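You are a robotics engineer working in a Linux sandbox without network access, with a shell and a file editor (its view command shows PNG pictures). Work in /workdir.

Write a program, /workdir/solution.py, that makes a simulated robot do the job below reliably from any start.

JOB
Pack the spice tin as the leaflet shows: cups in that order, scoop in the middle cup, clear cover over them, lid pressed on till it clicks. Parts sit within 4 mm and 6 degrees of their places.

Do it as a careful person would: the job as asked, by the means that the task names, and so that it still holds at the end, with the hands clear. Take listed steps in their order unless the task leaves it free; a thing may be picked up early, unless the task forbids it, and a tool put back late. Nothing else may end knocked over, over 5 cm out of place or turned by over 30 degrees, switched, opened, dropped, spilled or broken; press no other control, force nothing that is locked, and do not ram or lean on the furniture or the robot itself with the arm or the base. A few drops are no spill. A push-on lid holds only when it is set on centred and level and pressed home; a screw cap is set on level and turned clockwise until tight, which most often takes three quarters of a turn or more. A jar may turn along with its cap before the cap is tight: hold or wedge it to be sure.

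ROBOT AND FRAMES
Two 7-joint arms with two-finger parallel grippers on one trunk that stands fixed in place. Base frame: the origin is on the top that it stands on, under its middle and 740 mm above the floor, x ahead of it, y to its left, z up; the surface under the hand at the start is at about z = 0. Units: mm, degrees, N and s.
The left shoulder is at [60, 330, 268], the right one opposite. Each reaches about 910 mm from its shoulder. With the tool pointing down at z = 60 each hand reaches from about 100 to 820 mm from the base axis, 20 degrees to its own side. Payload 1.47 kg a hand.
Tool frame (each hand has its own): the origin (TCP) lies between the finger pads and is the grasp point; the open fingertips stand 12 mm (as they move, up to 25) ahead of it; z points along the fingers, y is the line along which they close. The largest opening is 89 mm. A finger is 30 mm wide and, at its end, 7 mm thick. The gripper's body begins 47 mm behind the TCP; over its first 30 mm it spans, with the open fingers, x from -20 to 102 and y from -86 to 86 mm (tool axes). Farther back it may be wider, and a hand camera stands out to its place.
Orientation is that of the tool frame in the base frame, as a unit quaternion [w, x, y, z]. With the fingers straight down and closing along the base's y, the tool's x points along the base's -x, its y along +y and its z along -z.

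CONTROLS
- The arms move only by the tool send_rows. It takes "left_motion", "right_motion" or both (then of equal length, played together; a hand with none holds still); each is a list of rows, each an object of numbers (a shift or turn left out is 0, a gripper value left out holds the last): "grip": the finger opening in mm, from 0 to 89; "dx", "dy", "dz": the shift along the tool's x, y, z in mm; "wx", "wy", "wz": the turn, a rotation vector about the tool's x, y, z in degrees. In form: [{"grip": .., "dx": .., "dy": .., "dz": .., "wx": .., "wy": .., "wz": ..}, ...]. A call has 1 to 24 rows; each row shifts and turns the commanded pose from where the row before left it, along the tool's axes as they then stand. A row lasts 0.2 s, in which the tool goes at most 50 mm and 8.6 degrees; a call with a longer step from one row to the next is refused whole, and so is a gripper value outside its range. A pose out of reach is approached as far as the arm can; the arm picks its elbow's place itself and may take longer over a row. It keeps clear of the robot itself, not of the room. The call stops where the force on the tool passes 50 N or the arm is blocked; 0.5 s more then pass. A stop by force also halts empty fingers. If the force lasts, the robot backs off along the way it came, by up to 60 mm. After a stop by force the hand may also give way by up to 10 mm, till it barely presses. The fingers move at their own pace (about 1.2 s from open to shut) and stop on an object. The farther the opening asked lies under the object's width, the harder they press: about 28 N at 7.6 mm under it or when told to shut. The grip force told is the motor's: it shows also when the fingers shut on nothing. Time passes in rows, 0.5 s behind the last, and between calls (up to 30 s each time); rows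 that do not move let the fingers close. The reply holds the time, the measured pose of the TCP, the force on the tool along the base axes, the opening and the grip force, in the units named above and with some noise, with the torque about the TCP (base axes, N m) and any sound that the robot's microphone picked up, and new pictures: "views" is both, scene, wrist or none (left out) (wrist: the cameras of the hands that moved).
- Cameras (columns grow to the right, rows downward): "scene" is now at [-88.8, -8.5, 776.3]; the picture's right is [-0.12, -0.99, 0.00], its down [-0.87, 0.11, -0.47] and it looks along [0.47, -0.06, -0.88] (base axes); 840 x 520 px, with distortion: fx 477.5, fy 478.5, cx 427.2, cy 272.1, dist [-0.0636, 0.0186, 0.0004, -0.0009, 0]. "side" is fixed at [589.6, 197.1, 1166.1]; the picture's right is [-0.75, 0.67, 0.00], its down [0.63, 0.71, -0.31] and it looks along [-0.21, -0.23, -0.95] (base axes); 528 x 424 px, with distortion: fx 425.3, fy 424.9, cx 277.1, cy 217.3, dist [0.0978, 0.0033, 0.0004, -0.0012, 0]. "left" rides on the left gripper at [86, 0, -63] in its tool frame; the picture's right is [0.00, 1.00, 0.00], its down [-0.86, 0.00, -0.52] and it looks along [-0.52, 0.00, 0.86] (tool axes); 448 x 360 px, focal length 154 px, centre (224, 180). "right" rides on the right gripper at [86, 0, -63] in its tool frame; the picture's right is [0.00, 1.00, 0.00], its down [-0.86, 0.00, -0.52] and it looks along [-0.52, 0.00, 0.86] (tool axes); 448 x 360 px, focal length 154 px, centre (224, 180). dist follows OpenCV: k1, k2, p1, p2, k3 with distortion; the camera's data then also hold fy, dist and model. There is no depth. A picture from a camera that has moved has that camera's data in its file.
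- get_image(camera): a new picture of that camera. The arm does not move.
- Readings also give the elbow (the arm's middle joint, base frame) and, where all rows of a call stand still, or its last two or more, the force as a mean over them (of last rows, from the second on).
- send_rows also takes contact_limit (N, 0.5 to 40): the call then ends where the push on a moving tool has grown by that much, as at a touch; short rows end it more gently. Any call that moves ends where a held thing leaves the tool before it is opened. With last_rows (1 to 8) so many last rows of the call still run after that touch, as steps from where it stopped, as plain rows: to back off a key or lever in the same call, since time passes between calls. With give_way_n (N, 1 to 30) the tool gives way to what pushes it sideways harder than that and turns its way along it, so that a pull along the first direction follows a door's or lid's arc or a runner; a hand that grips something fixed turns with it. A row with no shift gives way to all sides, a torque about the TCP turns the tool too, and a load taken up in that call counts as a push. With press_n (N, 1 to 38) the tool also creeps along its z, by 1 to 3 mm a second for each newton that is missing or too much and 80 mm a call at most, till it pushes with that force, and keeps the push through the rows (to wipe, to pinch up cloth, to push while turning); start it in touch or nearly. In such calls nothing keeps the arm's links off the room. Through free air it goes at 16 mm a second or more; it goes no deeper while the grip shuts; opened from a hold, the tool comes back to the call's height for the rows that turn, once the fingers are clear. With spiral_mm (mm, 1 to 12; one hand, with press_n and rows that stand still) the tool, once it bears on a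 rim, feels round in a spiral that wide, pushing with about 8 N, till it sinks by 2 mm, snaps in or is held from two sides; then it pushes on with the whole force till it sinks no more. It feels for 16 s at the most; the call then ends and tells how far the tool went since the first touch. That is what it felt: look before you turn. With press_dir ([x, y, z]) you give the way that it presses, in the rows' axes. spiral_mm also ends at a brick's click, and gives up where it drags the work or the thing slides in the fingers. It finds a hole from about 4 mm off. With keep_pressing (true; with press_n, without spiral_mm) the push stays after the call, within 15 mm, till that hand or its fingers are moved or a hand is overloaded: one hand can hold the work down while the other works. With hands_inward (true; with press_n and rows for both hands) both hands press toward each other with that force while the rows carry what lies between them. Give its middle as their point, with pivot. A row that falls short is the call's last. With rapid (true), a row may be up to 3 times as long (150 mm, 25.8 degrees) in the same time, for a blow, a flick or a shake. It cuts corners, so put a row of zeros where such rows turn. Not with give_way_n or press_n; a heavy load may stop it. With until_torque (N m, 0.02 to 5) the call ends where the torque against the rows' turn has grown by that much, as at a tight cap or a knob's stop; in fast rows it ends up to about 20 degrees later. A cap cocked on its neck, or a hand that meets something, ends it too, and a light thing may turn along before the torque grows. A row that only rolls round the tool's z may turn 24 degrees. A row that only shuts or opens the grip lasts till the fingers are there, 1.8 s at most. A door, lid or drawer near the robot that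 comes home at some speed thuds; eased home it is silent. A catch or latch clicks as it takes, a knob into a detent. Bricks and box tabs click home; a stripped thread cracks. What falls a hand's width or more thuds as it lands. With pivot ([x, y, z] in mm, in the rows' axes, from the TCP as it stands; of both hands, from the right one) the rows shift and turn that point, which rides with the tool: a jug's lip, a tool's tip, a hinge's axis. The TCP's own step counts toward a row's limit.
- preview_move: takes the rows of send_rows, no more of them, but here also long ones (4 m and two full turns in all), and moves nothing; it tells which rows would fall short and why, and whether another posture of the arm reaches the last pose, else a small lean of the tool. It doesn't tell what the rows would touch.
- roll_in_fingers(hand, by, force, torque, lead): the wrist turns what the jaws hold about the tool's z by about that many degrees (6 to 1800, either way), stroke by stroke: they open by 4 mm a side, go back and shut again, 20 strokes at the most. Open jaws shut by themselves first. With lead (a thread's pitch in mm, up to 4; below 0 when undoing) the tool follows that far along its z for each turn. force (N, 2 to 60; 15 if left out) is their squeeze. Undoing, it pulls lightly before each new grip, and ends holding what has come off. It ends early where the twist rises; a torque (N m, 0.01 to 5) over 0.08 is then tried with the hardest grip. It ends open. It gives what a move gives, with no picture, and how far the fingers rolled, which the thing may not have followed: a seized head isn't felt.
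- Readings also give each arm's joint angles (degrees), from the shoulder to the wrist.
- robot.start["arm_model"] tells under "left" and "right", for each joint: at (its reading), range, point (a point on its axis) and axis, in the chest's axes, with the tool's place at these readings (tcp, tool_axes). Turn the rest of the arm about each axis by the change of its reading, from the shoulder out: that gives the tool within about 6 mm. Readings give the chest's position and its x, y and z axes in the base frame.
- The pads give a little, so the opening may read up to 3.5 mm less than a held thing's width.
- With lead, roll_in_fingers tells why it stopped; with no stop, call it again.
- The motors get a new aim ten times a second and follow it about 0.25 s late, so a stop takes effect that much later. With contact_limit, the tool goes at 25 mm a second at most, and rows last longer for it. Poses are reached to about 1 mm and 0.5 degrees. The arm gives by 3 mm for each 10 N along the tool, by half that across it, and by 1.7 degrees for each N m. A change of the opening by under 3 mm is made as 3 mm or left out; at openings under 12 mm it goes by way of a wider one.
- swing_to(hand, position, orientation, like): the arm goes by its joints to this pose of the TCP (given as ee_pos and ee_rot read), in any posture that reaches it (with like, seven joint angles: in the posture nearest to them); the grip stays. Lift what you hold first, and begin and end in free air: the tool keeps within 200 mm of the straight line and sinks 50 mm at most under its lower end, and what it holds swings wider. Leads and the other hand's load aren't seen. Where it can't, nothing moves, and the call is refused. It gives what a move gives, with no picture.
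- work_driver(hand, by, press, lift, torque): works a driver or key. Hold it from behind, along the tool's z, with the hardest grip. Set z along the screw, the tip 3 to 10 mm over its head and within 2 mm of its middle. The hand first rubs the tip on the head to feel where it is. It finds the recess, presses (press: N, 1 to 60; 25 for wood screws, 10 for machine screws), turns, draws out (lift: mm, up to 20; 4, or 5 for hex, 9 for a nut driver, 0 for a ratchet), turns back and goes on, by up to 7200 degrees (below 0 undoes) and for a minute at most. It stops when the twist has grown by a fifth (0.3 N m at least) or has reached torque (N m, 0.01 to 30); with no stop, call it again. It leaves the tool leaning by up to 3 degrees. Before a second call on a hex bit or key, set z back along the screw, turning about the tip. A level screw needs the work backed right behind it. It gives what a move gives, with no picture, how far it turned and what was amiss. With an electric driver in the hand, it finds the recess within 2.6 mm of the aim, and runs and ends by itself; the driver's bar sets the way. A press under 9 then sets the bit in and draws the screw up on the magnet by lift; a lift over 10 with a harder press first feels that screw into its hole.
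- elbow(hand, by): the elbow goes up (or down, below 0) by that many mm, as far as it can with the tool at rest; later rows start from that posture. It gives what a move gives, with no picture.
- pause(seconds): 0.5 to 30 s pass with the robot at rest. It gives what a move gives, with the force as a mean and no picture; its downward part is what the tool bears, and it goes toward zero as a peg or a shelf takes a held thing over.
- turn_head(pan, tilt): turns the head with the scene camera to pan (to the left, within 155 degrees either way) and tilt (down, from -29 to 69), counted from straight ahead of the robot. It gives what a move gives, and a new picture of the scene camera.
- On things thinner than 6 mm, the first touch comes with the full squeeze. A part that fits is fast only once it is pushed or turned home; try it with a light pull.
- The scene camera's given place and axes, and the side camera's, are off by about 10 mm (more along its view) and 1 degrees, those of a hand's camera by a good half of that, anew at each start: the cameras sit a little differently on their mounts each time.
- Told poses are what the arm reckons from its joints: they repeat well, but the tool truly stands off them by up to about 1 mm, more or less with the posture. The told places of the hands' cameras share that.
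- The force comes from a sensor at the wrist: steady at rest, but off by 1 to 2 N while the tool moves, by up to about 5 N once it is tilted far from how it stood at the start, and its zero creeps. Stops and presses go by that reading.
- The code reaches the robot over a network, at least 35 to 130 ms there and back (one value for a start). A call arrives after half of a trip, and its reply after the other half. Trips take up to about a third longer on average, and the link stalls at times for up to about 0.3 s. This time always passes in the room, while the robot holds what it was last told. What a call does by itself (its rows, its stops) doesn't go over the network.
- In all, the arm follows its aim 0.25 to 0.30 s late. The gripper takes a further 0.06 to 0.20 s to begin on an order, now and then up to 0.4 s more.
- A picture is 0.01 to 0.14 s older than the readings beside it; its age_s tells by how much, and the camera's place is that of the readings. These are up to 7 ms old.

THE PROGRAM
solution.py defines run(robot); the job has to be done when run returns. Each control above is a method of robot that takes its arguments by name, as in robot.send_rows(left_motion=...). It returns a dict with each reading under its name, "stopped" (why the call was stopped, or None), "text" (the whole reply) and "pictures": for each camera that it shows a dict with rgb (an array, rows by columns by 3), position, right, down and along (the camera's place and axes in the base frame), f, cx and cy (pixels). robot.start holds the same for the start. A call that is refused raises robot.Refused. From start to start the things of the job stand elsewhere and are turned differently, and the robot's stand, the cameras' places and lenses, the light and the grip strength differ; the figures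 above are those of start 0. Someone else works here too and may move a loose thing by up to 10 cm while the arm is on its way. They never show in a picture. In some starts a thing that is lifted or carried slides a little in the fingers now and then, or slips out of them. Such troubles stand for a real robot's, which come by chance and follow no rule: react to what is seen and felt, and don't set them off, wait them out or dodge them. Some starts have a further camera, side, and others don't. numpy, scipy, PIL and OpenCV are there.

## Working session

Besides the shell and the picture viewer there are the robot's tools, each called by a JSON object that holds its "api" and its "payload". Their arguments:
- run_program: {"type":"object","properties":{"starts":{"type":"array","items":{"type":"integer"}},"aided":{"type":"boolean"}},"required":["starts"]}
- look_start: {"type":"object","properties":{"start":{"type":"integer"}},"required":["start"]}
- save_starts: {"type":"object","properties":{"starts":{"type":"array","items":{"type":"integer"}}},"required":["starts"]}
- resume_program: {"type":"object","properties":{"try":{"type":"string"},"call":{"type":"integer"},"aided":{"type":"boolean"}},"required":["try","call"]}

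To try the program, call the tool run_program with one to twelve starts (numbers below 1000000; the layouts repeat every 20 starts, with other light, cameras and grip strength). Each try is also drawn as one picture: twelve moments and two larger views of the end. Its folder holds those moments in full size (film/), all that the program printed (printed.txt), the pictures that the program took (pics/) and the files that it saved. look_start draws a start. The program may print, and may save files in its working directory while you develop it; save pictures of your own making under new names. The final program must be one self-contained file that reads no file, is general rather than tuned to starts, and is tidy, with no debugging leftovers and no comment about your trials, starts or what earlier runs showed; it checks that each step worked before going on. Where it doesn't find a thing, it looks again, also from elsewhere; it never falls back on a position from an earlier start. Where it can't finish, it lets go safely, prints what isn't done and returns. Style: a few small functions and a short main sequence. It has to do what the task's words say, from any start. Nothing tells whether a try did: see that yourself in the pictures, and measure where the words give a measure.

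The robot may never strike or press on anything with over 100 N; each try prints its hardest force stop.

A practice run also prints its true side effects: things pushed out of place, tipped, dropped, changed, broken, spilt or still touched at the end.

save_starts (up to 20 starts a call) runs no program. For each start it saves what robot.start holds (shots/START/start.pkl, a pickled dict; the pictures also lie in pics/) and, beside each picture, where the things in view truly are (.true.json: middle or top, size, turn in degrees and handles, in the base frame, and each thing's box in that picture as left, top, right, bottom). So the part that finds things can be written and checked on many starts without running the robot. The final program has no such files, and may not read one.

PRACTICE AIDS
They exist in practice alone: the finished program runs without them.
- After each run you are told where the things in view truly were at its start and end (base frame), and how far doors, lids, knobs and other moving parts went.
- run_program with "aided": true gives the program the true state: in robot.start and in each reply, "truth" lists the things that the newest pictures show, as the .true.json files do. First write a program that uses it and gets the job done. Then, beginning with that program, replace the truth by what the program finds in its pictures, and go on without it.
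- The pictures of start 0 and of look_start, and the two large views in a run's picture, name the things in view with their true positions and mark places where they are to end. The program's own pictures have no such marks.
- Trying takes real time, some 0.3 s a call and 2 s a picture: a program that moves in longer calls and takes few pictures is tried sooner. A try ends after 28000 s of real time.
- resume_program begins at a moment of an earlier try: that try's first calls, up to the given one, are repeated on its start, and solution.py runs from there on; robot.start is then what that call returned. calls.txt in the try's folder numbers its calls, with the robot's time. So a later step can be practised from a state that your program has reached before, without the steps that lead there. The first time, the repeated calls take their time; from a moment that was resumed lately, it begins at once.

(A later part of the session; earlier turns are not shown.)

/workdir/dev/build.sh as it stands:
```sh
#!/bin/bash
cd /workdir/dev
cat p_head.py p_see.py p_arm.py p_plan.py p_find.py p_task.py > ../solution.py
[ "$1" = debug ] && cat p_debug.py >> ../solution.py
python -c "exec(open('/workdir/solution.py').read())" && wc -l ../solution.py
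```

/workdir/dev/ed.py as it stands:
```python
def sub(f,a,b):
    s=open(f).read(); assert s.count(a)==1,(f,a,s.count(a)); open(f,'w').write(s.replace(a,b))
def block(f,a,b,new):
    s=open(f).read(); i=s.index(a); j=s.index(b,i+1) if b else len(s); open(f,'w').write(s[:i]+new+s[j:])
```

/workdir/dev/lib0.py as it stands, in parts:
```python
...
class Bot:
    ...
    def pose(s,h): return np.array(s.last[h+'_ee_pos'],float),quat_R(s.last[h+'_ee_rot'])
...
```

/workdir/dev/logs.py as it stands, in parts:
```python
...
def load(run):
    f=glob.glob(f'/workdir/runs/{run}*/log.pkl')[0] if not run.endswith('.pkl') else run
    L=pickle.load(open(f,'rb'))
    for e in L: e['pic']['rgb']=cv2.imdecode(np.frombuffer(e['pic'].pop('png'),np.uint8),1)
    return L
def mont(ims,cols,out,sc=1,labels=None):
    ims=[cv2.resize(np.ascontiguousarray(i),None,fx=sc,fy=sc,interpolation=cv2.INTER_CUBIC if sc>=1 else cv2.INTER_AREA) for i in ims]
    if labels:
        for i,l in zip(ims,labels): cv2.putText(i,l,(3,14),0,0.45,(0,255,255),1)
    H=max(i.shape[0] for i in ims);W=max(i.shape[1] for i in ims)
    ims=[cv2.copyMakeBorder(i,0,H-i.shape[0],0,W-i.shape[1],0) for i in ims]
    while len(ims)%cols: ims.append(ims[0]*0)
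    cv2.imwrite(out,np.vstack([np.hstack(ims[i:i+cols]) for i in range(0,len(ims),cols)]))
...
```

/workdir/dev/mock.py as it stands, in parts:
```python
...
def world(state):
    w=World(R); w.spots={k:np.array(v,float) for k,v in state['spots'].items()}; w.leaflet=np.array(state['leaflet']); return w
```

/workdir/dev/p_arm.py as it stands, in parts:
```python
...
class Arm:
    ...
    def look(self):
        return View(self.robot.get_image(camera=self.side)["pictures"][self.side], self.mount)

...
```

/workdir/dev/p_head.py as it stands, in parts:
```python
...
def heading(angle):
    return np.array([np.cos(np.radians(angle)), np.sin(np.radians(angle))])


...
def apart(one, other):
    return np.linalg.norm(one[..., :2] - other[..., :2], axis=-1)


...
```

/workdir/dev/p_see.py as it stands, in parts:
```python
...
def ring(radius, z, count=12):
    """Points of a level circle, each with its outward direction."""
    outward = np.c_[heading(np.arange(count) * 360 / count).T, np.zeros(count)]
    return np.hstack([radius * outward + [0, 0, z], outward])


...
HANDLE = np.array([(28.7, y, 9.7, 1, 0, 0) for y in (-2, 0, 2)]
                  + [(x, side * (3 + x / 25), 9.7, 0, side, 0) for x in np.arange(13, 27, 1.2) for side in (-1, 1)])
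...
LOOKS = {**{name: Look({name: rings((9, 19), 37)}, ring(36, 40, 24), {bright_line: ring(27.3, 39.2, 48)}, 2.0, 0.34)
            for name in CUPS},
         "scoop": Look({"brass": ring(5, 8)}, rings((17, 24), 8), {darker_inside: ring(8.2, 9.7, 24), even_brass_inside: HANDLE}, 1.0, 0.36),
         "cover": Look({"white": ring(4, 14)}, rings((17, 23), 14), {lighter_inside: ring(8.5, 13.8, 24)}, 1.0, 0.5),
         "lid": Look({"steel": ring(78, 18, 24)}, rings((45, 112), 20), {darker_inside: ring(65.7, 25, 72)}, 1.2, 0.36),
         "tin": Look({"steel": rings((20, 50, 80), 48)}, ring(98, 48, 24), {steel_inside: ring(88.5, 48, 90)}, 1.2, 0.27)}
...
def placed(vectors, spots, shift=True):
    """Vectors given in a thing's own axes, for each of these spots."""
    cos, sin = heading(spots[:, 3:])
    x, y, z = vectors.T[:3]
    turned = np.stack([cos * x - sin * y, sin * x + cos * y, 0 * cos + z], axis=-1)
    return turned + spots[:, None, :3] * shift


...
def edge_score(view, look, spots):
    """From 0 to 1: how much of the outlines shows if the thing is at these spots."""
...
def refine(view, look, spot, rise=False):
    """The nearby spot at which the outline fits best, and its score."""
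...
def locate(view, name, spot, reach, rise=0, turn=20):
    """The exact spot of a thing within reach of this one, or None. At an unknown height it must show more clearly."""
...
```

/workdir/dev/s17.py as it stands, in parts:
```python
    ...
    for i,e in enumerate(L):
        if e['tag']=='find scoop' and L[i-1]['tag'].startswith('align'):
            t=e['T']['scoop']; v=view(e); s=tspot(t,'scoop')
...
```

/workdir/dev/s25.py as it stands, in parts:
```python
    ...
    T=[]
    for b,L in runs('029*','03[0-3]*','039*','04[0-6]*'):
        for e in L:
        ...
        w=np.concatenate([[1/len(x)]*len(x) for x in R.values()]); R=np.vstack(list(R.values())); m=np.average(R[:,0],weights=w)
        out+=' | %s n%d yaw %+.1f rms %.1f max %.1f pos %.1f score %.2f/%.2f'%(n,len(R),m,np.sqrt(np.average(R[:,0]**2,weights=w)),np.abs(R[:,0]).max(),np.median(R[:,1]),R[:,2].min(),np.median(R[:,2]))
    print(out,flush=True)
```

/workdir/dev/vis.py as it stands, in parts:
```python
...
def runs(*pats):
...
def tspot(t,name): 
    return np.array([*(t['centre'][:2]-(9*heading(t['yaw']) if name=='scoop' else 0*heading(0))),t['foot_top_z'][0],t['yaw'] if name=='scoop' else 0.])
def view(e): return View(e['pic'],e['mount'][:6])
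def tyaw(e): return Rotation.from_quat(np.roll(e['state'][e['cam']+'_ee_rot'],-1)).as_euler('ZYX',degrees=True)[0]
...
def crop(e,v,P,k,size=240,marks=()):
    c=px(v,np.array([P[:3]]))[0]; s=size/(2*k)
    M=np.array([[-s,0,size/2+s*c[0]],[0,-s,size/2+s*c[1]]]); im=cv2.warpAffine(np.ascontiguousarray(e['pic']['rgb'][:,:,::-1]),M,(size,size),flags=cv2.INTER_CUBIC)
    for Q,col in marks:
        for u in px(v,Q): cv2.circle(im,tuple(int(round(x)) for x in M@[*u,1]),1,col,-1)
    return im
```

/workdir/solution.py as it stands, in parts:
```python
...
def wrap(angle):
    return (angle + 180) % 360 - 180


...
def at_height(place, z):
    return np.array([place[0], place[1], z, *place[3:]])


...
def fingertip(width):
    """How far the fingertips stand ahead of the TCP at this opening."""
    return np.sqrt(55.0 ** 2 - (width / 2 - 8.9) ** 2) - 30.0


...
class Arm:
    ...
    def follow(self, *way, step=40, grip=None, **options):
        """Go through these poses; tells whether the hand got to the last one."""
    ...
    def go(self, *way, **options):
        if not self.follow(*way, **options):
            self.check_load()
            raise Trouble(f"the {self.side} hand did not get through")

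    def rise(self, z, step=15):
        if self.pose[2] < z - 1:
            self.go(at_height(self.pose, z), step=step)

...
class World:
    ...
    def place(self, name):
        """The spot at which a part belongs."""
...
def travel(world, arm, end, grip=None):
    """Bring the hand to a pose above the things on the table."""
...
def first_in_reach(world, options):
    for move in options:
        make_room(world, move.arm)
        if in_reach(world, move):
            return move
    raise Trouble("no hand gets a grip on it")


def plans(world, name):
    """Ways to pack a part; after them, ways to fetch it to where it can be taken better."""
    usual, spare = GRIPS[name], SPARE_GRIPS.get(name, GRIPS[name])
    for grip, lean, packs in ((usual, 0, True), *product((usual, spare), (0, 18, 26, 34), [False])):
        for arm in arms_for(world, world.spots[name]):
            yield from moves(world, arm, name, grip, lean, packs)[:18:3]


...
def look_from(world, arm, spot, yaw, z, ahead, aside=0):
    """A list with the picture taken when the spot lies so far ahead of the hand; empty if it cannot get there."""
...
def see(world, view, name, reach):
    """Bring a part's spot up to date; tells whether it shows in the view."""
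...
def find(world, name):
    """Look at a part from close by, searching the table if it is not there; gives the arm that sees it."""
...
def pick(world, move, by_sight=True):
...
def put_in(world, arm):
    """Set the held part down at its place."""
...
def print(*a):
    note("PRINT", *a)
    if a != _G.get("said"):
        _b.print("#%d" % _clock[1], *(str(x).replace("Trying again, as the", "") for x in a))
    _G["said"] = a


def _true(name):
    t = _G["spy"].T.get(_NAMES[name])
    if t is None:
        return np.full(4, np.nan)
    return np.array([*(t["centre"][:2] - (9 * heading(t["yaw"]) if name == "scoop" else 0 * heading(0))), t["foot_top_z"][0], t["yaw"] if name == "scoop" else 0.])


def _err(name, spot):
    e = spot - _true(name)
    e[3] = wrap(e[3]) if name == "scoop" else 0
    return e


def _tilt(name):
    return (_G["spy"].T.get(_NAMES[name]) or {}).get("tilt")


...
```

```bash
cd /workdir; grep -H -E "GOOD|BAD" runs/0{12,13,14,15,16,17,22,23,24,25,26,27,28,29,30,31,32,33}*/printed.txt | sed 's/runs\///; s/\/printed.txt//' | cut -c1-170; for d in runs/04[3-6]*; do echo $d; cut -c1-150 $d/printed.txt | head -20; done | head -120
```

```text
013_start20:#456 BAD len 1.3, fen 1.4, cum 1.1, ura 2.2, mus 444.3 z-4, chi 297.1 z-4, tur 239.2 z-4, sco 301.1 z-30 -67deg, cov 461.1 z-44, lid 405.4 z-40 turn 0
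013_start23:#327 GOOD len 1.3, fen 0.8, cum 1.1, ura 0.8, mus 1.4, chi 1.8, tur 1.0, sco 0.2 -1deg, cov 0.0, lid 0.0 turn 0
013_start26:#449 BAD len 1.1, fen 1.2, cum 1.5, ura 0.3, mus 1.4, chi 0.5, tur 0.0, sco 276.3 z-33 -100deg, cov 541.3 z-44, lid 338.7 z-40 turn 0
015_start20:#427 BAD len 0.8, fen 0.3, cum 2.5, ura 1.4, mus 0.3, chi 3.0, tur 3.6, sco 301.1 z-30 -67deg, cov 461.1 z-44, lid 405.4 z-40 turn 0
015_start26:#360 BAD len 0.3, fen 0.8, cum 1.5, ura 0.8, mus 0.3, chi 1.5, tur 2.2, sco 4.3 -5deg, cov 541.3 z-44, lid 338.7 z-40 turn 0
015_start30:#388 BAD len 1.2, fen 1.5, cum 1.8, ura 0.3, mus 1.1, chi 1.1, tur 0.0, sco 309.2 z-30 -110deg, cov 442.4 z-44, lid 474.3 z-40 turn 0
015_start31:#384 BAD len 1.7, fen 0.8, cum 1.8, ura 1.4, mus 0.3, chi 1.1, tur 0.0, sco 2.0 -3deg, cov 423.2 z-44, lid 413.7 z-40 turn 0
015_start32:#406 BAD len 0.8, fen 0.3, cum 0.5, ura 2.2, mus 1.3, chi 1.1, tur 0.0, sco 1.6 -5deg, cov 513.9 z-44, lid 376.3 z-40 turn 0
015_start33:#402 BAD len 1.7, fen 3.1, cum 316.6 z-4, ura 273.3 z-4, mus 364.9 z-4, chi 294.3 z-4, tur 261.1 z-4, sco 317.8 z-30 +115deg, cov 442.1 z-44, lid 531.2 z-40 t
015_start34:#335 BAD len 2.6, fen 1.7, cum 0.5, ura 1.9, mus 1.5, chi 1.8, tur 1.0 z-2, sco 28.5 z-11 -30deg, cov 400.6 z-44, lid 440.6 z-40 turn 0
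015_start35:#504 GOOD len 1.9, fen 0.8, cum 0.5, ura 1.1, mus 1.2, chi 1.5, tur 1.0, sco 0.8 -1deg, cov 1.4, lid 0.0 turn 0
015_start36:#352 BAD len 2.3, fen 0.8, cum 0.5, ura 2.1, mus 1.2, chi 1.8, tur 0.0, sco 1.0 -1deg, cov 485.3 z-44, lid 454.4 z-40 turn 0
015_start37:#359 GOOD len 1.5, fen 1.3, cum 1.1, ura 2.3, mus 1.4, chi 1.1, tur 1.4, sco 0.8 -1deg, cov 1.0, lid 0.0 turn 0
015_start38:#329 GOOD len 0.3, fen 0.8, cum 1.8, ura 1.9, mus 1.4, chi 0.5, tur 1.0, sco 3.0 +0deg, cov 0.0, lid 0.0 turn 0
015_start39:#511 BAD len 0.8, fen 1.3, cum 0.5, ura 0.8, mus 0.8, chi 1.5, tur 3.6, sco 9.3 -7deg, cov 426.2 z-44, lid 420.7 z-40 turn 0
022_start40:#428 GOOD len 1.4, fen 1.3, cum 0.5, ura 1.4, mus 0.8, chi 0.5, tur 0.0, sco 2.0 -3deg, cov 1.0, lid 0.0 turn 0
022_start41:#350 GOOD len 0.8, fen 1.3, cum 0.5, ura 1.2, mus 1.2, chi 1.8, tur 1.4, sco 1.3 +1deg, cov 1.4, lid 0.0 turn 0
022_start42:#354 GOOD len 0.8, fen 0.3, cum 0.5, ura 1.4, mus 0.8, chi 1.5, tur 0.0, sco 2.5 -3deg, cov 1.0, lid 0.0 turn 0
022_start44:#369 GOOD len 0.3, fen 1.4, cum 0.5, ura 1.1, mus 0.3, chi 2.1, tur 1.0, sco 1.0 +1deg, cov 1.0, lid 0.0 turn 0
022_start46:#462 GOOD len 1.3, fen 1.9, cum 2.5, ura 2.8, mus 1.3, chi 1.8, tur 2.2, sco 2.8 +0deg, cov 1.4, lid 0.0 turn 0
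022_start48:#401 BAD len 0.8, fen 0.3, cum 1.5, ura 368.8 z-4, mus 182.7 z-4, chi 241.4 z-4, tur 314.3 z-4, sco 252.9 z-30 +65deg, cov 475.1 z-44, lid 468.2 z-40 turn 0
022_start50:#640 GOOD len 2.9, fen 0.8, cum 2.5, ura 2.5, mus 1.2, chi 1.1, tur 2.2, sco 2.3 -1deg, cov 1.0, lid 1.0 turn 0
022_start51:#364 GOOD len 1.5, fen 1.5, cum 0.5, ura 1.1, mus 1.2, chi 2.5, tur 0.0, sco 1.2 -2deg, cov 1.4, lid 0.0 turn 0
022_start52:#425 GOOD len 2.4, fen 0.8, cum 1.8, ura 0.8, mus 1.2, chi 2.1, tur 1.4, sco 1.2 +2deg, cov 1.0, lid 0.0 turn 0
022_start53:#739 BAD len 1.2, fen 44.7 z-5, cum 316.6 z-4, ura 273.3 z-4, mus 364.9 z-4, chi 294.3 z-4, tur 261.1 z-4, sco 317.8 z-30 +115deg, cov 442.1 z-44, lid 531.2 z
022_start54:#331 GOOD len 1.2, fen 1.1, cum 1.1, ura 1.9, mus 0.3, chi 2.5, tur 1.0, sco 0.2 +1deg, cov 0.0, lid 0.0 turn 0
022_start59:#596 GOOD len 2.2, fen 2.2, cum 0.5, ura 2.3, mus 1.2, chi 2.5, tur 2.0, sco 3.0 -3deg, cov 1.4, lid 0.0 turn 0
026_start41:#92 BAD len 1.8, fen 2.3, cum 1.1, ura 2.3, mus 1.3, chi 1.8, tur 1.0, sco 1.2 -1deg, cov 2.8 z+15, lid 449.7 z-40 turn 0
027_start41:#16 GOOD len 0.8, fen 1.7, cum 0.5, ura 1.2, mus 0.3, chi 1.1, tur 1.0, sco 0.2 +1deg, cov 2.0, lid 0.0 turn 0
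028_start44:#9 BAD len 0.8, fen 0.8, cum 1.1, ura 148.8 z-4, mus 216.4 z-4, chi 328.8 z-4, tur 267.5 z-4, sco 218.7 z-30 -154deg, cov 455.6 z-44, lid 494.5 z-40 turn 0
029_start43:#336 GOOD len 1.2, fen 1.3, cum 1.1, ura 0.8, mus 1.7, chi 0.5, tur 1.0, sco 3.2 -1deg, cov 1.4, lid 0.0 turn 0
029_start45:#351 GOOD len 0.8, fen 1.3, cum 0.5, ura 1.9, mus 1.4, chi 1.1, tur 1.0, sco 1.0 -1deg, cov 1.0, lid 0.0 turn 0
029_start47:#373 GOOD len 0.8, fen 1.1, cum 0.5, ura 0.8, mus 0.3, chi 1.1, tur 2.0, sco 0.0 +0deg, cov 1.0, lid 0.0 turn 0
029_start48:#361 GOOD len 1.2, fen 2.2, cum 1.8, ura 0.3, mus 0.3, chi 1.8, tur 1.0, sco 1.0 +0deg, cov 1.0, lid 0.0 turn 0
029_start49:#353 GOOD len 0.8, fen 1.4, cum 1.1, ura 1.2, mus 1.3, chi 0.5, tur 1.0, sco 1.3 +1deg, cov 2.0, lid 0.0 turn 0
029_start55:#367 GOOD len 1.5, fen 1.7, cum 1.1, ura 0.3, mus 1.4, chi 1.1, tur 0.0, sco 0.8 +1deg, cov 1.4, lid 0.0 turn 0
029_start56:#411 BAD len 1.2, fen 1.5, cum 0.5, ura 1.1, mus 1.3, chi 1.1, tur 1.0, sco 2.2 -12deg, cov 1.4, lid 0.0 turn 0
029_start57:#382 GOOD len 1.7, fen 1.9, cum 0.5, ura 0.3, mus 0.8, chi 1.8, tur 1.0, sco 2.4 -1deg, cov 1.0, lid 0.0 turn 0
029_start58:#393 GOOD len 1.3, fen 1.3, cum 1.1, ura 1.4, mus 0.3, chi 0.5, tur 1.0, sco 0.5 -3deg, cov 1.0, lid 0.0 turn 0
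029_start60:#419 GOOD len 1.3, fen 1.5, cum 0.5, ura 1.4, mus 1.2, chi 0.5, tur 1.0, sco 2.0 -1deg, cov 1.0, lid 0.0 turn 0
029_start61:#378 GOOD len 0.8, fen 1.4, cum 1.8, ura 0.8, mus 1.8, chi 0.5, tur 0.0, sco 1.5 +1deg, cov 0.0, lid 0.0 turn 0
029_start62:#630 GOOD len 1.3, fen 0.3, cum 1.1, ura 1.2, mus 1.2, chi 0.5, tur 0.0, sco 0.5 +3deg, cov 1.0, lid 0.0 turn 0
030_start63:#455 BAD len 1.4, fen 1.7, cum 0.5, ura 0.3, mus 0.8, chi 1.1, tur 1.4, sco 4.5 +8deg, cov 1.0, lid 0.0 turn 0
030_start64:#444 GOOD len 0.8, fen 1.4, cum 1.8, ura 1.3, mus 1.4, chi 1.1, tur 0.0, sco 2.4 -2deg, cov 1.0, lid 0.0 turn 0
030_start65:#451 GOOD len 0.8, fen 1.4, cum 1.1, ura 1.5, mus 0.3, chi 1.1, tur 1.4, sco 1.7 -2deg, cov 1.0, lid 0.0 turn 0
030_start66:#486 BAD len 0.3, fen 2.6, cum 1.1, ura 1.7, mus 1.8, chi 1.8, tur 2.0, sco 8.3 -15deg, cov 541.3 z-44, lid 338.7 z-40 turn 0
030_start67:#1008 BAD len 1.5, fen 1.9, cum 2.7, ura 2.5, mus 1.3, chi 1.1, tur 132.0 z-12, sco 388.1 z-30 +6deg, cov 385.9 z-44, lid 487.7 z-40 turn 0
030_start68:#470 GOOD len 1.3, fen 0.8, cum 0.5, ura 0.8, mus 0.3, chi 1.5, tur 2.2, sco 2.2 -1deg, cov 1.4, lid 0.0 turn 0
031_start64:#605 BAD len 0.8, fen 1.4, cum 1.8, ura 1.3, mus 2.3, chi 1.1, tur 0.0, sco 220.1 z-30 -154deg, cov 455.6 z-44, lid 494.5 z-40 turn 0
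033_start69:#543 GOOD len 0.3, fen 1.9, cum 0.5, ura 1.1, mus 2.3, chi 0.5, tur 0.0, sco 2.2 +1deg, cov 0.0, lid 0.0 turn 0
033_start70:#613 GOOD len 1.2, fen 0.3, cum 1.5, ura 0.3, mus 0.3, chi 2.1, tur 1.0, sco 1.0 +0deg, cov 1.0, lid 0.0 turn 0
033_start71:#490 GOOD len 0.3, fen 1.7, cum 0.5, ura 0.3, mus 2.8, chi 1.1, tur 1.4, sco 1.2 -5deg, cov 1.0, lid 0.0 turn 0
033_start72:#70 BAD len 329.7 z-4, fen 241.9 z-4, cum 193.7 z-4, ura 286.1 z-4, mus 223.7 z-4, chi 224.8 z-4, tur 173.1 z-4, sco 310.9 z-30 -149deg, cov 513.9 z-44, lid 3
033_start73:#341 BAD len 0.8, fen 0.3, cum 8.0 z-8, ura 273.3 z-4, mus 364.9 z-4, chi 294.3 z-4, tur 261.1 z-4, sco 317.8 z-30 +115deg, cov 442.1 z-44, lid 531.2 z-40 tur
033_start74:#289 BAD len 23.7 z-9, fen 228.6 z-4, cum 161.2 z-4, ura 167.6 z-4, mus 249.9 z-4, chi 211.0 z-4, tur 173.0 z-4, sco 362.3 z-30 -90deg, cov 400.6 z-44, lid 44
033_start75:#524 GOOD len 0.3, fen 1.8, cum 0.5, ura 2.2, mus 0.3, chi 0.5, tur 1.4, sco 1.0 +0deg, cov 1.0, lid 0.0 turn 0
033_start79:#904 BAD len 0.8, fen 1.2, cum 1.1, ura 0.8, mus 1.4, chi 87.4 z-4, tur 259.4 z-4, sco 396.9 z-30 +91deg, cov 426.2 z-44, lid 420.7 z-40 turn 0
033_start80:#521 GOOD len 1.7, fen 0.3, cum 0.5, ura 0.8, mus 0.3, chi 1.1, tur 1.4, sco 1.4 +0deg, cov 1.4, lid 0.0 turn 0
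runs/043_start75
r held +1 (+1 -1 +1d) cup +0d seen -135:+2 -45:+2 | out 20
r held +1 (-1 +1 +1d) cup +1d seen 45:+1 135:None | twist +12: +4 cup moved 1 seen 135:+4 -135:+3 | out 7
END t 619 cpu 1.9
runs/044_start69
r held +2 (+0 +0 +2d) cup +0d seen 135:+4 45:+1 | out 20
r held +2 (+0 -1 +2d) cup +0d seen 135:+4 45:+1 | twist +12: +3 cup moved 0 seen 45:+1 -45:+1 | out 20
r held -6 (-1 +2 -6d) cup +0d seen 45:+2 135:-3 | out 20
r held +0 (+1 +0 +0d) cup +0d seen 45:+2 135:+5 | twist +12: +5 cup moved 1 seen 135:+4 -135:+4 | out 7
END t 752 cpu 3.9
runs/045_start69
41.3 30 29.2 twist -10: -10 cup moved 1 off [ 1. -1.] seen 45:[-0.6 -0.3  2.2]
41.3 33 32.8 twist +10: +10 cup moved 1 off [ 0. -1.] seen 45:[ 0.5 -0.4  1.1]
the right hand did not get through
41.3 36 35.9 twist -10: -4 cup moved 1 off [ 0. -1.] seen 45:[ 0.4 -0.5  2. ]
40 30 29.2 twist +10: +10 cup moved 1 off [ 1. -1.] seen 45:[-0.7 -0.5  2. ]
40 33 33.1 twist -10: -10 cup moved 1 off [ 1. -1.] seen 45:[-0.1 -0.4  1.8]
40 36 35.9 twist +10: +9 cup moved 1 off [1. 0.] seen 45:[-0.7 -1.   2.1]
41.3 30 29.2 twist -10: -10 cup moved 1 off [ 0. -1.] seen 45:[ 0.2 -0.4  1. ]
41.3 33 32.8 twist +10: +10 cup moved 1 off [1. 0.] seen 45:[-0.3 -1.1  1.9]
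the right hand did not get through
41.3 36 35.5 twist -10: -3 cup moved 1 off [ 1. -1.] seen 45:[ 0.4 -0.5  1.8]
the right hand did not get through
40 30 35.5 twist -10: +0 cup moved 0 off [ 2. -1.] seen 45:[-0.4 -0.3  2.5]
40 33 32.8 twist -10: -11 cup moved 0 off [ 1. -1.] seen 45:[-0.2 -1.   2.3]
40 36 36.7 twist +10: +9 cup moved 1 off [ 1. -1.] seen 45:[ 0.5 -0.4  0.6]
END t 720 cpu 2.2
runs/046_start75
41.3 30 28.8 twist +10: +11 cup moved 0 off [1. 0.] seen -45:[-1.2  0.5  1. ]
41.3 33 33.2 twist -10: -9 cup moved 0 off [ 1. -1.] seen -45:[-0.6  0.6  0. ]
41.3 36 36.4 twist -10: -10 cup moved 0 off [1. 0.] seen -45:[-0.8 -0.4  1.3]
40 30 29.3 twist +10: +10 cup moved 1 off [ 1. -1.] seen -45:[-1.   0.6  1.4]
40 33 32.1 twist -10: -9 cup moved 1 off [ 1. -1.] seen -45:[-1.2  0.8  2.8]
40 36 36.4 twist +10: +12 cup moved 2 off [ 1. -1.] seen -45:[-1.4 -0.2  2.3]
41.3 30 29.3 twist -10: -7 cup moved 1 off [ 0. -1.] seen -45:[-1.3 -0.1  1.8]
41.3 33 32.3 twist +10: +14 cup moved 1 off [ 1. -1.] seen -45:[-1.6  0.1  2. ]
the right hand did not get through
41.3 36 36.4 twist -10: +0 cup moved 1 off [ 1. -1.] seen -45:[-0.4 -0.1  0.5]
40 30 29.3 twist -10: -10 cup moved 1 off [ 0. -1.] seen -45:[-0.8  0.2  2. ]
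40 33 32.3 twist -10: -9 cup moved 1 off [ 1. -2.] seen -45:[-1.7  0.7  2.5]
40 36 36.8 twist +10: +15 cup moved 0 off [ 1. -2.] seen -45:[-1.5  0.7  1.8]
END t 684 cpu 2.1
```

```bash
cd /workdir/dev; python - <<'E'
from ed import *
sub('p_see.py','{darker_inside: ring(8.2, 9.7, 24), even_brass_inside: HANDLE}, 1.0, 0.36)','{bright_line: ring(9, 10.7, 24), even_brass_inside: HANDLE}, 1.0, 0.3)')
E
cat > x_dr.py <<'E'


def look_askew(world, arm):
    for turn in sorted((45, -45), key=lambda turn: abs(wrap(turn - arm.pose[3]))):
        for view in look_from(world, arm, world.spots["turmeric"], arm.pose[3] + wrap(turn - arm.pose[3]), 72, 40):
            r = locate(view, "scoop", world.place("scoop"), 12, turn=30)
            see(world, view, "turmeric", 0)
            if r is not None:
                world.spots["scoop"] = r
            return "%d:" % turn + ("None" if r is None else "%s" % _err("scoop", r)[[0, 1, 3]])


def drag(world, arm, shift, opening, force):
    spot = world.spots["scoop"]
    yaw = arm.pose[3] + wrap(2 * (spot[3] - arm.pose[3])) / 2
    start = np.array([*spot[:2], 38 + fingertip(opening), yaw, 0])
    arm.go(at_height(start, 80), grip=opening)
    arm.follow(start, step=2.5, contact_limit=force)
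    f, z = arm.reply[arm.side + "_ft_force"][2], arm.position[2] - fingertip(opening)
    arm.follow(arm.pose + shift, step=1.5)
    f2 = arm.reply[arm.side + "_ft_force"]
    arm.rise(90, step=10)
    return "z %.1f f %.1f %s" % (z, f, f2)


def resumed(world):
    arm = find(world, "scoop")
    move = first_in_reach(world, plans(world, "scoop"))
    arm = move.arm
    pick(world, move)
    travel(world, arm, move.over)
    put_in(world, arm)
    _b.print(look_askew(world, arm))
    for k, (opening, force) in enumerate([(0, 2), (0, 2), (12, 2), (12, 2), (0, 1), (0, 1), (12, 1), (12, 1)]):
        goal = world.place("scoop") + ([0, 0, 0, 0] if k % 2 else [5, -4, 0, 12] if k % 4 else [-5, 3, 0, -12])
        d = goal - world.spots["scoop"]
        before, c = _true("scoop"), _true("turmeric")
        info = drag(world, arm, np.array([d[0], d[1], 0, wrap(d[3]), 0]), opening, force)
        seen = look_askew(world, arm)
        s, c2 = _true("scoop"), _true("turmeric")
        _b.print(opening, force, info, "asked", d[[0, 1, 3]].round(), "got", (s - before)[[0, 1, 3]].round(), "cup", (c2 - c)[:2], "tilt", _tilt("scoop"), "seen", seen)
_report = lambda: None
E
./build.sh debug; cat x_res.py x_dr.py >> ../solution.py; grep -c . ../solution.py
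```

```text
1212 ../solution.py
1016
```

{"api": "resume_program", "payload": {"try": "033_start69", "call": 448, "aided": true}}

```text
start 69: the program ran to its end; ended at 645 s after 91 calls; force stops 0; side effects: none; picture: runs/047_start69/film.png
truly, at the start (base frame, mm): round spice tin middle [340.0, 50.0, 24.0], turned -90.0 degrees; turmeric cup middle [426.0, 199.0, 20.0], turned -13.0 degrees; chilli powder cup middle [197.0, 453.0, 20.0], turned -116.0 degrees; mustard seed cup middle [425.0, -161.0, 20.0], turned -137.0 degrees; urad dal cup middle [103.0, 76.0, 20.0], turned -132.0 degrees; cumin seed cup middle [189.0, -30.0, 20.0], turned -137.0 degrees; fennel seed cup middle [287.0, -124.0, 20.0], turned 17.0 degrees; red lentil cup middle [234.0, 193.0, 20.0], turned 153.0 degrees; brass spice scoop middle [414.0, -81.0, 6.0], turned 126.0 degrees; clear inner cover middle [461.0, 408.0, 8.0], turned -151.0 degrees; spice tin lid middle [400.0, -348.0, 24.0], turned -80.0 degrees; leaflet middle [639.0, 52.0, 133.0], turned -89.0 degrees
truly, at the end (base frame, mm): round spice tin middle [340.0, 50.0, 24.0], turned -90.0 degrees; turmeric cup middle [339.0, 54.0, 24.0], turned 25.0 degrees; chilli powder cup middle [398.0, 50.0, 24.0], turned 170.0 degrees; mustard seed cup middle [367.0, 102.0, 24.0], turned -139.0 degrees; urad dal cup middle [311.0, 102.0, 24.0], turned 174.0 degrees; cumin seed cup middle [282.0, 50.0, 24.0], turned -138.0 degrees; fennel seed cup middle [312.0, 1.0, 24.0], turned 16.0 degrees; red lentil cup middle [369.0, 0.0, 24.0], turned -162.0 degrees; brass spice scoop middle [334.0, 57.0, 36.0], turned -98.0 degrees; clear inner cover middle [461.0, 408.0, 8.0], turned -151.0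 degrees; spice tin lid middle [400.0, -348.0, 24.0], turned -80.0 degrees; leaflet middle [639.0, 52.0, 133.0], turned -89.0 degrees
45:[ 0.4 -0.2  0.7]
0 2 z 40.9 f -0.1 [0.1, -0.8, -0.1] asked [ -4.   5. -13.] got [-2.  4. -5.] cup [0. 2.] tilt 0 seen 45:[ 1.1 -0.1 -0.8]
0 2 z 42.4 f -0.3 [0.0, -0.3, -0.3] asked [ 2. -0.  6.] got [0. 0. 0.] cup [0. 0.] tilt 0 seen 45:[ 0.9  0.1 -0.8]
12 2 z 44.2 f 0.0 [0.0, -0.3, 0.0] asked [ 7. -4. 18.] got [0. 1. 0.] cup [0. 1.] tilt 0 seen 45:[ 1.  -1.2 -1.2]
12 2 z 44.1 f 0.2 [0.4, -0.3, 0.0] asked [ 2. -0.  6.] got [0. 0. 0.] cup [0. 0.] tilt 0 seen 45:[ 1.1 -0.7 -1.8]
0 1 z 41.0 f 0.2 [0.5, -1.4, 0.0] asked [-3.  2. -5.] got [-3.  4. -3.] cup [-1.  1.] tilt 0 seen 45:[ 0.5 -0.6 -0.9]
0 1 z 44.2 f 0.1 [0.1, -0.2, -0.3] asked [ 4. -3.  9.] got [0. 0. 0.] cup [0. 0.] tilt 0 seen 45:[ 0.7 -0.6 -0.6]
12 1 z 44.2 f 0.0 [0.4, -0.3, -0.2] asked [ 9. -7. 21.] got [0. 0. 0.] cup [0. 0.] tilt 0 seen 45:[ 1.  -0.7 -0.8]
12 1 z 44.3 f -0.2 [0.1, -0.4, -0.3] asked [ 4. -3.  9.] got [0. 0. 0.] cup [0. 0.] tilt 0 seen 45:[ 1.1 -0.7 -0.7]
END t 645 cpu 1.6
```

```bash
cd /workdir/dev; cat > s26.py <<'E'
from vis import *
if not os.path.exists('/tmp/held.pkl'):
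    H=[]
    for b,L in runs('022*','029*','03[0-3]*','039*','04[0-7]*'):
        for e in L:
            if e['tag'].startswith('align') and 'scoop' in e['T'] and e['T']['scoop']['foot_top_z'][0]>45 and 15<e['state'][e['cam']+'_width']<24 and e['state'][e['cam']+'_ee_pos'][2]<110 and e['T']['cover']['foot_top_z'][0]<5: H.append(e)
    pickle.dump(H,open('/tmp/held.pkl','wb'))
H=pickle.load(open('/tmp/held.pkl','rb'))
print(len(H))
last=None
for e in H:
    t=e['T']['scoop']; s=tspot(t,'scoop'); v=view(e)
    p=np.array(e['state'][e['cam']+'_ee_pos']); y=tyaw(e)
    c=np.array(t['centre'])-p
    r=locate(v,'scoop',s+[1,-1,0,2],8)
    if e['run']!=last or 1:
        print(e['run'],e['call'],'inhand along %.1f side %.1f z %.1f yaw %.0f tilt %s'%(c[:2]@heading(s[3]),c[:2]@heading(s[3]+90),s[2]-p[2],wrap(2*(s[3]-y))/2,t.get('tilt')),'cam side' if abs(wrap(s[3]-y))<90 else 'far', None if r is None else ((r-s)[[0,1]].round(1),round(wrap(r[3]-s[3]),1),round(float(edge_score(v,LOOKS['scoop'],r[None])[0]),2)))
    last=e['run']
E
python s26.py | awk 'NR==1 || NR%2==0' | cut -c1-150 | head -90
```

```text
Traceback (most recent call last):
  File "/workdir/dev/s26.py", line 7, in <module>
    pickle.dump(H,open('/tmp/held.pkl','wb'))
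    ^^^^^^
NameError: name 'pickle' is not defined. Did you forget to import 'pickle'?
```

```bash
cd /workdir/dev; sed -i '1i import pickle' s26.py; python s26.py | awk 'NR==1 || NR%2==0' | sed 's/array//g; s/  */ /g' | cut -c1-150 | head -90
```

```text
96
022_start40 336 inhand along 0.4 side 0.5 z -31.5 yaw 0 tilt 0 cam side (([0.2, 0.2]), np.float64(0.6), 0.43)
022_start42 271 inhand along -0.4 side 1.4 z -31.0 yaw 3 tilt 0 far (([-1.4, 5. ]), np.float64(2.9), 0.41)
022_start42 275 inhand along 0.1 side 1.3 z -30.8 yaw 3 tilt 1 far (([-2.9, -0.9]), np.float64(5.3), 0.47)
022_start44 287 inhand along 0.9 side 0.2 z -30.9 yaw 1 tilt 0 far (([0.9, 2. ]), np.float64(-0.5), 0.37)
022_start46 305 inhand along 0.1 side 0.4 z -30.8 yaw 2 tilt 0 cam side (([ 0.8, -1.1]), np.float64(0.0), 0.43)
022_start50 308 inhand along -0.5 side 0.3 z -30.6 yaw -1 tilt 0 far (([-0.5, 0. ]), np.float64(0.9), 0.47)
022_start51 293 inhand along -0.5 side -0.8 z -30.1 yaw -4 tilt 0 far (([-0.1, -0.5]), np.float64(-0.7), 0.41)
022_start52 324 inhand along 0.6 side 0.3 z -31.1 yaw 1 tilt 1 far (([-0.8, 0.5]), np.float64(-1.2), 0.52)
022_start54 261 inhand along -1.2 side -0.7 z -31.2 yaw -0 tilt 0 far (([-2.1, 0.4]), np.float64(4.0), 0.45)
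022_start59 489 inhand along 0.4 side 0.0 z -31.4 yaw 1 tilt 0 far (([-1. , 0.4]), np.float64(0.5), 0.45)
029_start43 261 inhand along -0.2 side 0.1 z -30.9 yaw -0 tilt 1 far (([-1.8, 1.2]), np.float64(5.1), 0.43)
029_start45 276 inhand along -0.1 side 0.2 z -32.0 yaw 0 tilt 0 far (([-1.2, -0.4]), np.float64(5.5), 0.41)
029_start47 298 inhand along 1.1 side -0.5 z -31.2 yaw -2 tilt 1 far (([-0.2, 1.5]), np.float64(-0.7), 0.44)
029_start48 285 inhand along 0.3 side -0.2 z -30.7 yaw 1 tilt 0 far (([-0.1, 1.6]), np.float64(-0.2), 0.57)
029_start49 278 inhand along -1.7 side -0.1 z -31.0 yaw 2 tilt 0 far (([-1.9, 1.6]), np.float64(0.2), 0.39)
029_start55 292 inhand along 0.4 side 0.7 z -31.4 yaw 10 tilt 0 cam side (([4.4, 2. ]), np.float64(-4.5), 0.33)
029_start56 320 inhand along 0.3 side -0.2 z -31.2 yaw -2 tilt 0 far (([ 0.4, -2.1]), np.float64(1.8), 0.46)
029_start57 308 inhand along 0.7 side 0.2 z -30.7 yaw 3 tilt 0 cam side (([-0.1, -3.4]), np.float64(0.7), 0.43)
029_start58 303 inhand along 0.3 side 0.0 z -31.0 yaw 0 tilt 1 cam side (([-0.1, -0.6]), np.float64(0.9), 0.4)
029_start60 344 inhand along -0.6 side -0.2 z -31.5 yaw 0 tilt 1 cam side (([-0.2, -0.1]), np.float64(0.5), 0.45)
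029_start61 303 inhand along 0.6 side -0.5 z -31.2 yaw 1 tilt 0 far (([1.4, 1.3]), np.float64(-0.7), 0.44)
029_start62 298 inhand along -1.8 side 0.3 z -30.9 yaw 2 tilt 0 far (([ 2.2, -0.7]), np.float64(-6.2), 0.45)
029_start62 302 inhand along -2.2 side 0.8 z -30.8 yaw 2 tilt 0 far (([-1.8, -1.2]), np.float64(3.8), 0.49)
030_start63 280 inhand along -0.1 side 0.0 z -31.4 yaw 1 tilt 0 far (([ 1.3, -0.2]), np.float64(-2.8), 0.47)
030_start63 284 inhand along -0.4 side -0.5 z -30.7 yaw 1 tilt 0 far (([ 1.7, -0.2]), np.float64(-3.2), 0.48)
030_start64 270 inhand along -2.1 side -0.7 z -30.9 yaw 1 tilt 1 far (([-1.2, 1.3]), np.float64(4.7), 0.41)
030_start65 273 inhand along -2.8 side -0.9 z -31.3 yaw 0 tilt 1 far (([-1.8, -0.3]), np.float64(5.3), 0.41)
030_start66 331 inhand along 1.1 side -0.3 z -30.9 yaw 1 tilt 1 cam side (([0.1, 0.6]), np.float64(0.9), 0.49)
030_start68 284 inhand along -0.8 side -0.1 z -31.4 yaw 1 tilt 1 far (([-1.6, 1.4]), np.float64(2.0), 0.4)
032_start77 458 inhand along 1.5 side 0.4 z -32.5 yaw -0 tilt 0 cam side (([-0.7, -0.7]), np.float64(1.2), 0.42)
033_start69 463 inhand along 0.0 side 0.3 z -33.6 yaw 1 tilt 1 far (([-0.1, -3.7]), np.float64(2.0), 0.42)
033_start70 534 inhand along 0.2 side 0.1 z -31.9 yaw 0 tilt 0 far (([-2. , 1.2]), np.float64(6.9), 0.42)
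033_start71 411 inhand along -1.8 side 0.7 z -33.2 yaw -1 tilt 0 far (([-3.8, -1.6]), np.float64(7.3), 0.45)
033_start75 446 inhand along 0.5 side 0.5 z -32.2 yaw 1 tilt 1 cam side (([ 0.3, -1.5]), np.float64(0.7), 0.32)
033_start80 441 inhand along -0.1 side 0.4 z -32.3 yaw 0 tilt 0 cam side (([ 1.1, -1.6]), np.float64(0.7), 0.45)
039_start71 17 inhand along -1.6 side 0.7 z -32.4 yaw 1 tilt 1 far (([-2.2, -1.4]), np.float64(4.2), 0.44)
040_start71 17 inhand along -1.3 side 0.2 z -33.5 yaw -1 tilt 1 far (([-2. , -2.5]), np.float64(3.3), 0.46)
041_start75 16 inhand along 0.8 side 0.6 z -31.8 yaw 0 tilt 0 cam side None
042_start71 17 inhand along -1.0 side 1.4 z -32.9 yaw 1 tilt 0 far (([-2.8, -0.9]), np.float64(3.3), 0.41)
043_start75 16 inhand along 1.2 side 0.3 z -32.0 yaw 1 tilt 0 cam side (([ 0.3, -1.2]), np.float64(8.7), 0.31)
043_start75 57 inhand along 0.7 side 0.2 z -33.1 yaw 0 tilt 0 far (([-1.8, 2.4]), np.float64(0.6), 0.43)
044_start69 17 inhand along 0.8 side 0.2 z -33.8 yaw 2 tilt 0 far (([ 0.8, -0.5]), np.float64(-2.7), 0.43)
044_start69 54 inhand along 1.3 side -0.1 z -32.7 yaw 1 tilt 0 far (([ 1. , -2.3]), np.float64(-0.7), 0.44)
044_start69 103 inhand along -0.4 side -0.7 z -32.3 yaw -4 tilt 0 far (([ 0.6, -0.4]), np.float64(0.5), 0.48)
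044_start69 140 inhand along 0.4 side -0.3 z -32.2 yaw -0 tilt 0 far (([0.4, 1. ]), np.float64(-0.2), 0.46)
045_start69 17 inhand along 0.6 side 0.1 z -32.8 yaw 3 tilt 0 far (([ 1.1, -2.2]), np.float64(-1.8), 0.44)
046_start75 16 inhand along -0.0 side -0.3 z -32.4 yaw -0 tilt 1 cam side (([ 0.1, -2.5]), np.float64(-17.8), 0.34)
047_start69 17 inhand along 1.4 side 0.4 z -32.1 yaw -0 tilt 0 far (([0.6, 0.6]), np.float64(-2.0), 0.48)
```

```bash
cd /workdir/dev
cat s24.py | head -20; cat > s27.py <<'E'
import pickle
from s24 import *
S2=[e for e in S]
for b,L in runs('047*'):
    S2+=[e for e in L if e['tag'].startswith('look_askew')]
R=[]
for e in S2:
    v=view(e); s=tspot(e['T']['scoop'],'scoop')
    for turn in (20,180):
        r=locate(v,'scoop',s+[2,-2,0,5],10,turn=turn)
        R.append([np.nan,np.nan] if r is None else [wrap(r[3]-s[3]),apart(r,s)])
R=np.array(R).reshape(-1,4)
print(len(R)); print(np.isnan(R).sum(0), np.nanmax(np.abs(R),0), np.sqrt(np.nanmean(R**2,0)))
print((np.abs(R[:,2])>4).sum())
# false positives: the middle cup without scoop
F=[]
for b,L in runs('029*','033*'):
    for e in L:
        if e['tag'].startswith('find turm') or e['tag'].startswith('align'):
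            T=e['T']
            if T['turmeric']['foot_top_z'][0]<6 and apart(np.array(T['turmeric']['centre']),np.array(T['tin']['centre']))<5 and T['scoop']['foot_top_z'][0]<3:
                c=np.array([*T['turmeric']['centre'][:2],30,-90]); v=view(e)
                LOOKS['scoop']=LOOKS['scoop']._replace(enough=0)
                r=locate(v,'scoop',c,10,turn=180)
                F.append(0 if r is None else edge_score(v,LOOKS['scoop'],r[None])[0])
print('empty cup',np.round(sorted(F),2))
F=[]
for b,L in runs('029*','033*'):
    for e in L:
        T=e['T']
        if e['tag'].startswith('find scoop') and 25<T['scoop']['foot_top_z'][0]<35:
            s=tspot(T['scoop'],'scoop'); v=view(e); r=locate(v,'scoop',s+[2,-2,0,5],10,turn=180)
            F.append((round(tyaw(e)),)+((0,) if r is None else (round(float(edge_score(v,LOOKS['scoop'],r[None])[0]),2),round(float(wrap(r[3]-s[3]))),round(float(apart(r,s)),1))))
print('high view',F)
E
python s27.py
```

```text
from vis import *
import pickle
if not os.path.exists('/tmp/sc.pkl'):
    S=[]
    for b,L in runs('03[01]*','039*','04[0-6]*'):
        for e in L:
            if e['cam'] not in('left','right') or 'brass spice scoop' not in e['truth']: continue
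            t=e['T']['scoop']; p=e['state'][e['cam']+'_ee_pos']
            if abs(t['foot_top_z'][0]-30)<1.5 and t['tilt']<4 and abs(p[2]-72)<3 and abs(abs(tyaw(e))-45)<3: S.append(e)
    pickle.dump(S,open('/tmp/sc.pkl','wb'))
S=pickle.load(open('/tmp/sc.pkl','rb'))
if __name__=='__main__':
    seen=set();ims=[];lab=[]
    for e in S:
        k=(e['run'][-2:],round(tyaw(e)/45))
        if k in seen: continue
        seen.add(k); v=view(e); s=tspot(e['T']['scoop'],'scoop'); r=locate(v,'scoop',s,6)
        if r is None: continue
        ims.append(crop(e,v,s+[0,-9,10,0],32,380,[(placed(w,r[None])[0],(255,0,0)) for w in LOOKS['scoop'].edges.values()])); lab.append('%s %s'%(k,(r-s).round(1)))
    print(len(S),len(ims)); mont(ims[:12],4,'/workdir/view/a.png',1,lab)
88
[1 1 1 1] [18.76  2.53 27.    2.53] [2.65 1.15 5.77 1.15]
6
empty cup [0.13 0.14 0.14 0.15 0.16 0.17 0.17 0.17 0.17 0.17 0.18 0.18 0.19 0.2  0.2  0.21 0.23]
high view [(90, 0.4, 5, 1.2), (89, 0.49, 1, 0.4), (92, 0.39, -2, 1.7), (90, 0.39, 5, 1.2), (89, 0.43, 0, 1.8), (-42, 0.5, -1, 1.5), (92, 0.45, -1, 0.5), (-64, 0.46, 5, 2.1), (-91, 0.41, 4, 1.1), (-77, 0.45, 3, 0.1), (90, 0.44, -1, 1.3), (90, 0.5, 3, 0.4), (90, 0.51, 0, 0.8), (90, 0.42, 2, 0.6), (90, 0.6, 0, 1.9), (-46, 0.36, 2, 0.9), (-75, 0.45, 3, 1.5)]
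```

```bash
cd /workdir/dev; cat > s28.py <<'E'
import pickle
from s24 import *
S2=[e for e in S]
for b,L in runs('047*'):
    S2+=[e for e in L if e['tag'].startswith('look_askew')]
ims=[];lab=[]
LOOKS['scoop']=look=LOOKS['scoop']._replace(enough=0)
for e in S2:
    v=view(e); s=tspot(e['T']['scoop'],'scoop')
    r=locate(v,'scoop',s+[2,-2,0,5],10,turn=180)
    r0,sc0=refine(v,look,s)
    sc=edge_score(v,look,r[None])[0]
    if abs(wrap(r[3]-s[3]))>3.5 or sc<0.33:
        print(e['run'],e['call'],round(tyaw(e)),'true',s,'err',(r-s).round(1),'score %.2f'%sc,'at truth',(r0-s).round(1),'%.2f'%sc0)
        ims.append(crop(e,v,s+[0,-9,10,0],32,380,[(placed(w,r[None])[0],(255,0,0)) for w in look.edges.values()])); lab.append('%s %s'%(e['run'],e['call']))
mont(ims[:8],4,'/workdir/view/a.png',1,lab)
E
python s28.py
```

```text
Traceback (most recent call last):
  File "/workdir/dev/s28.py", line 12, in <module>
    sc=edge_score(v,look,r[None])[0]
                         ~^^^^^^
TypeError: 'NoneType' object is not subscriptable
```

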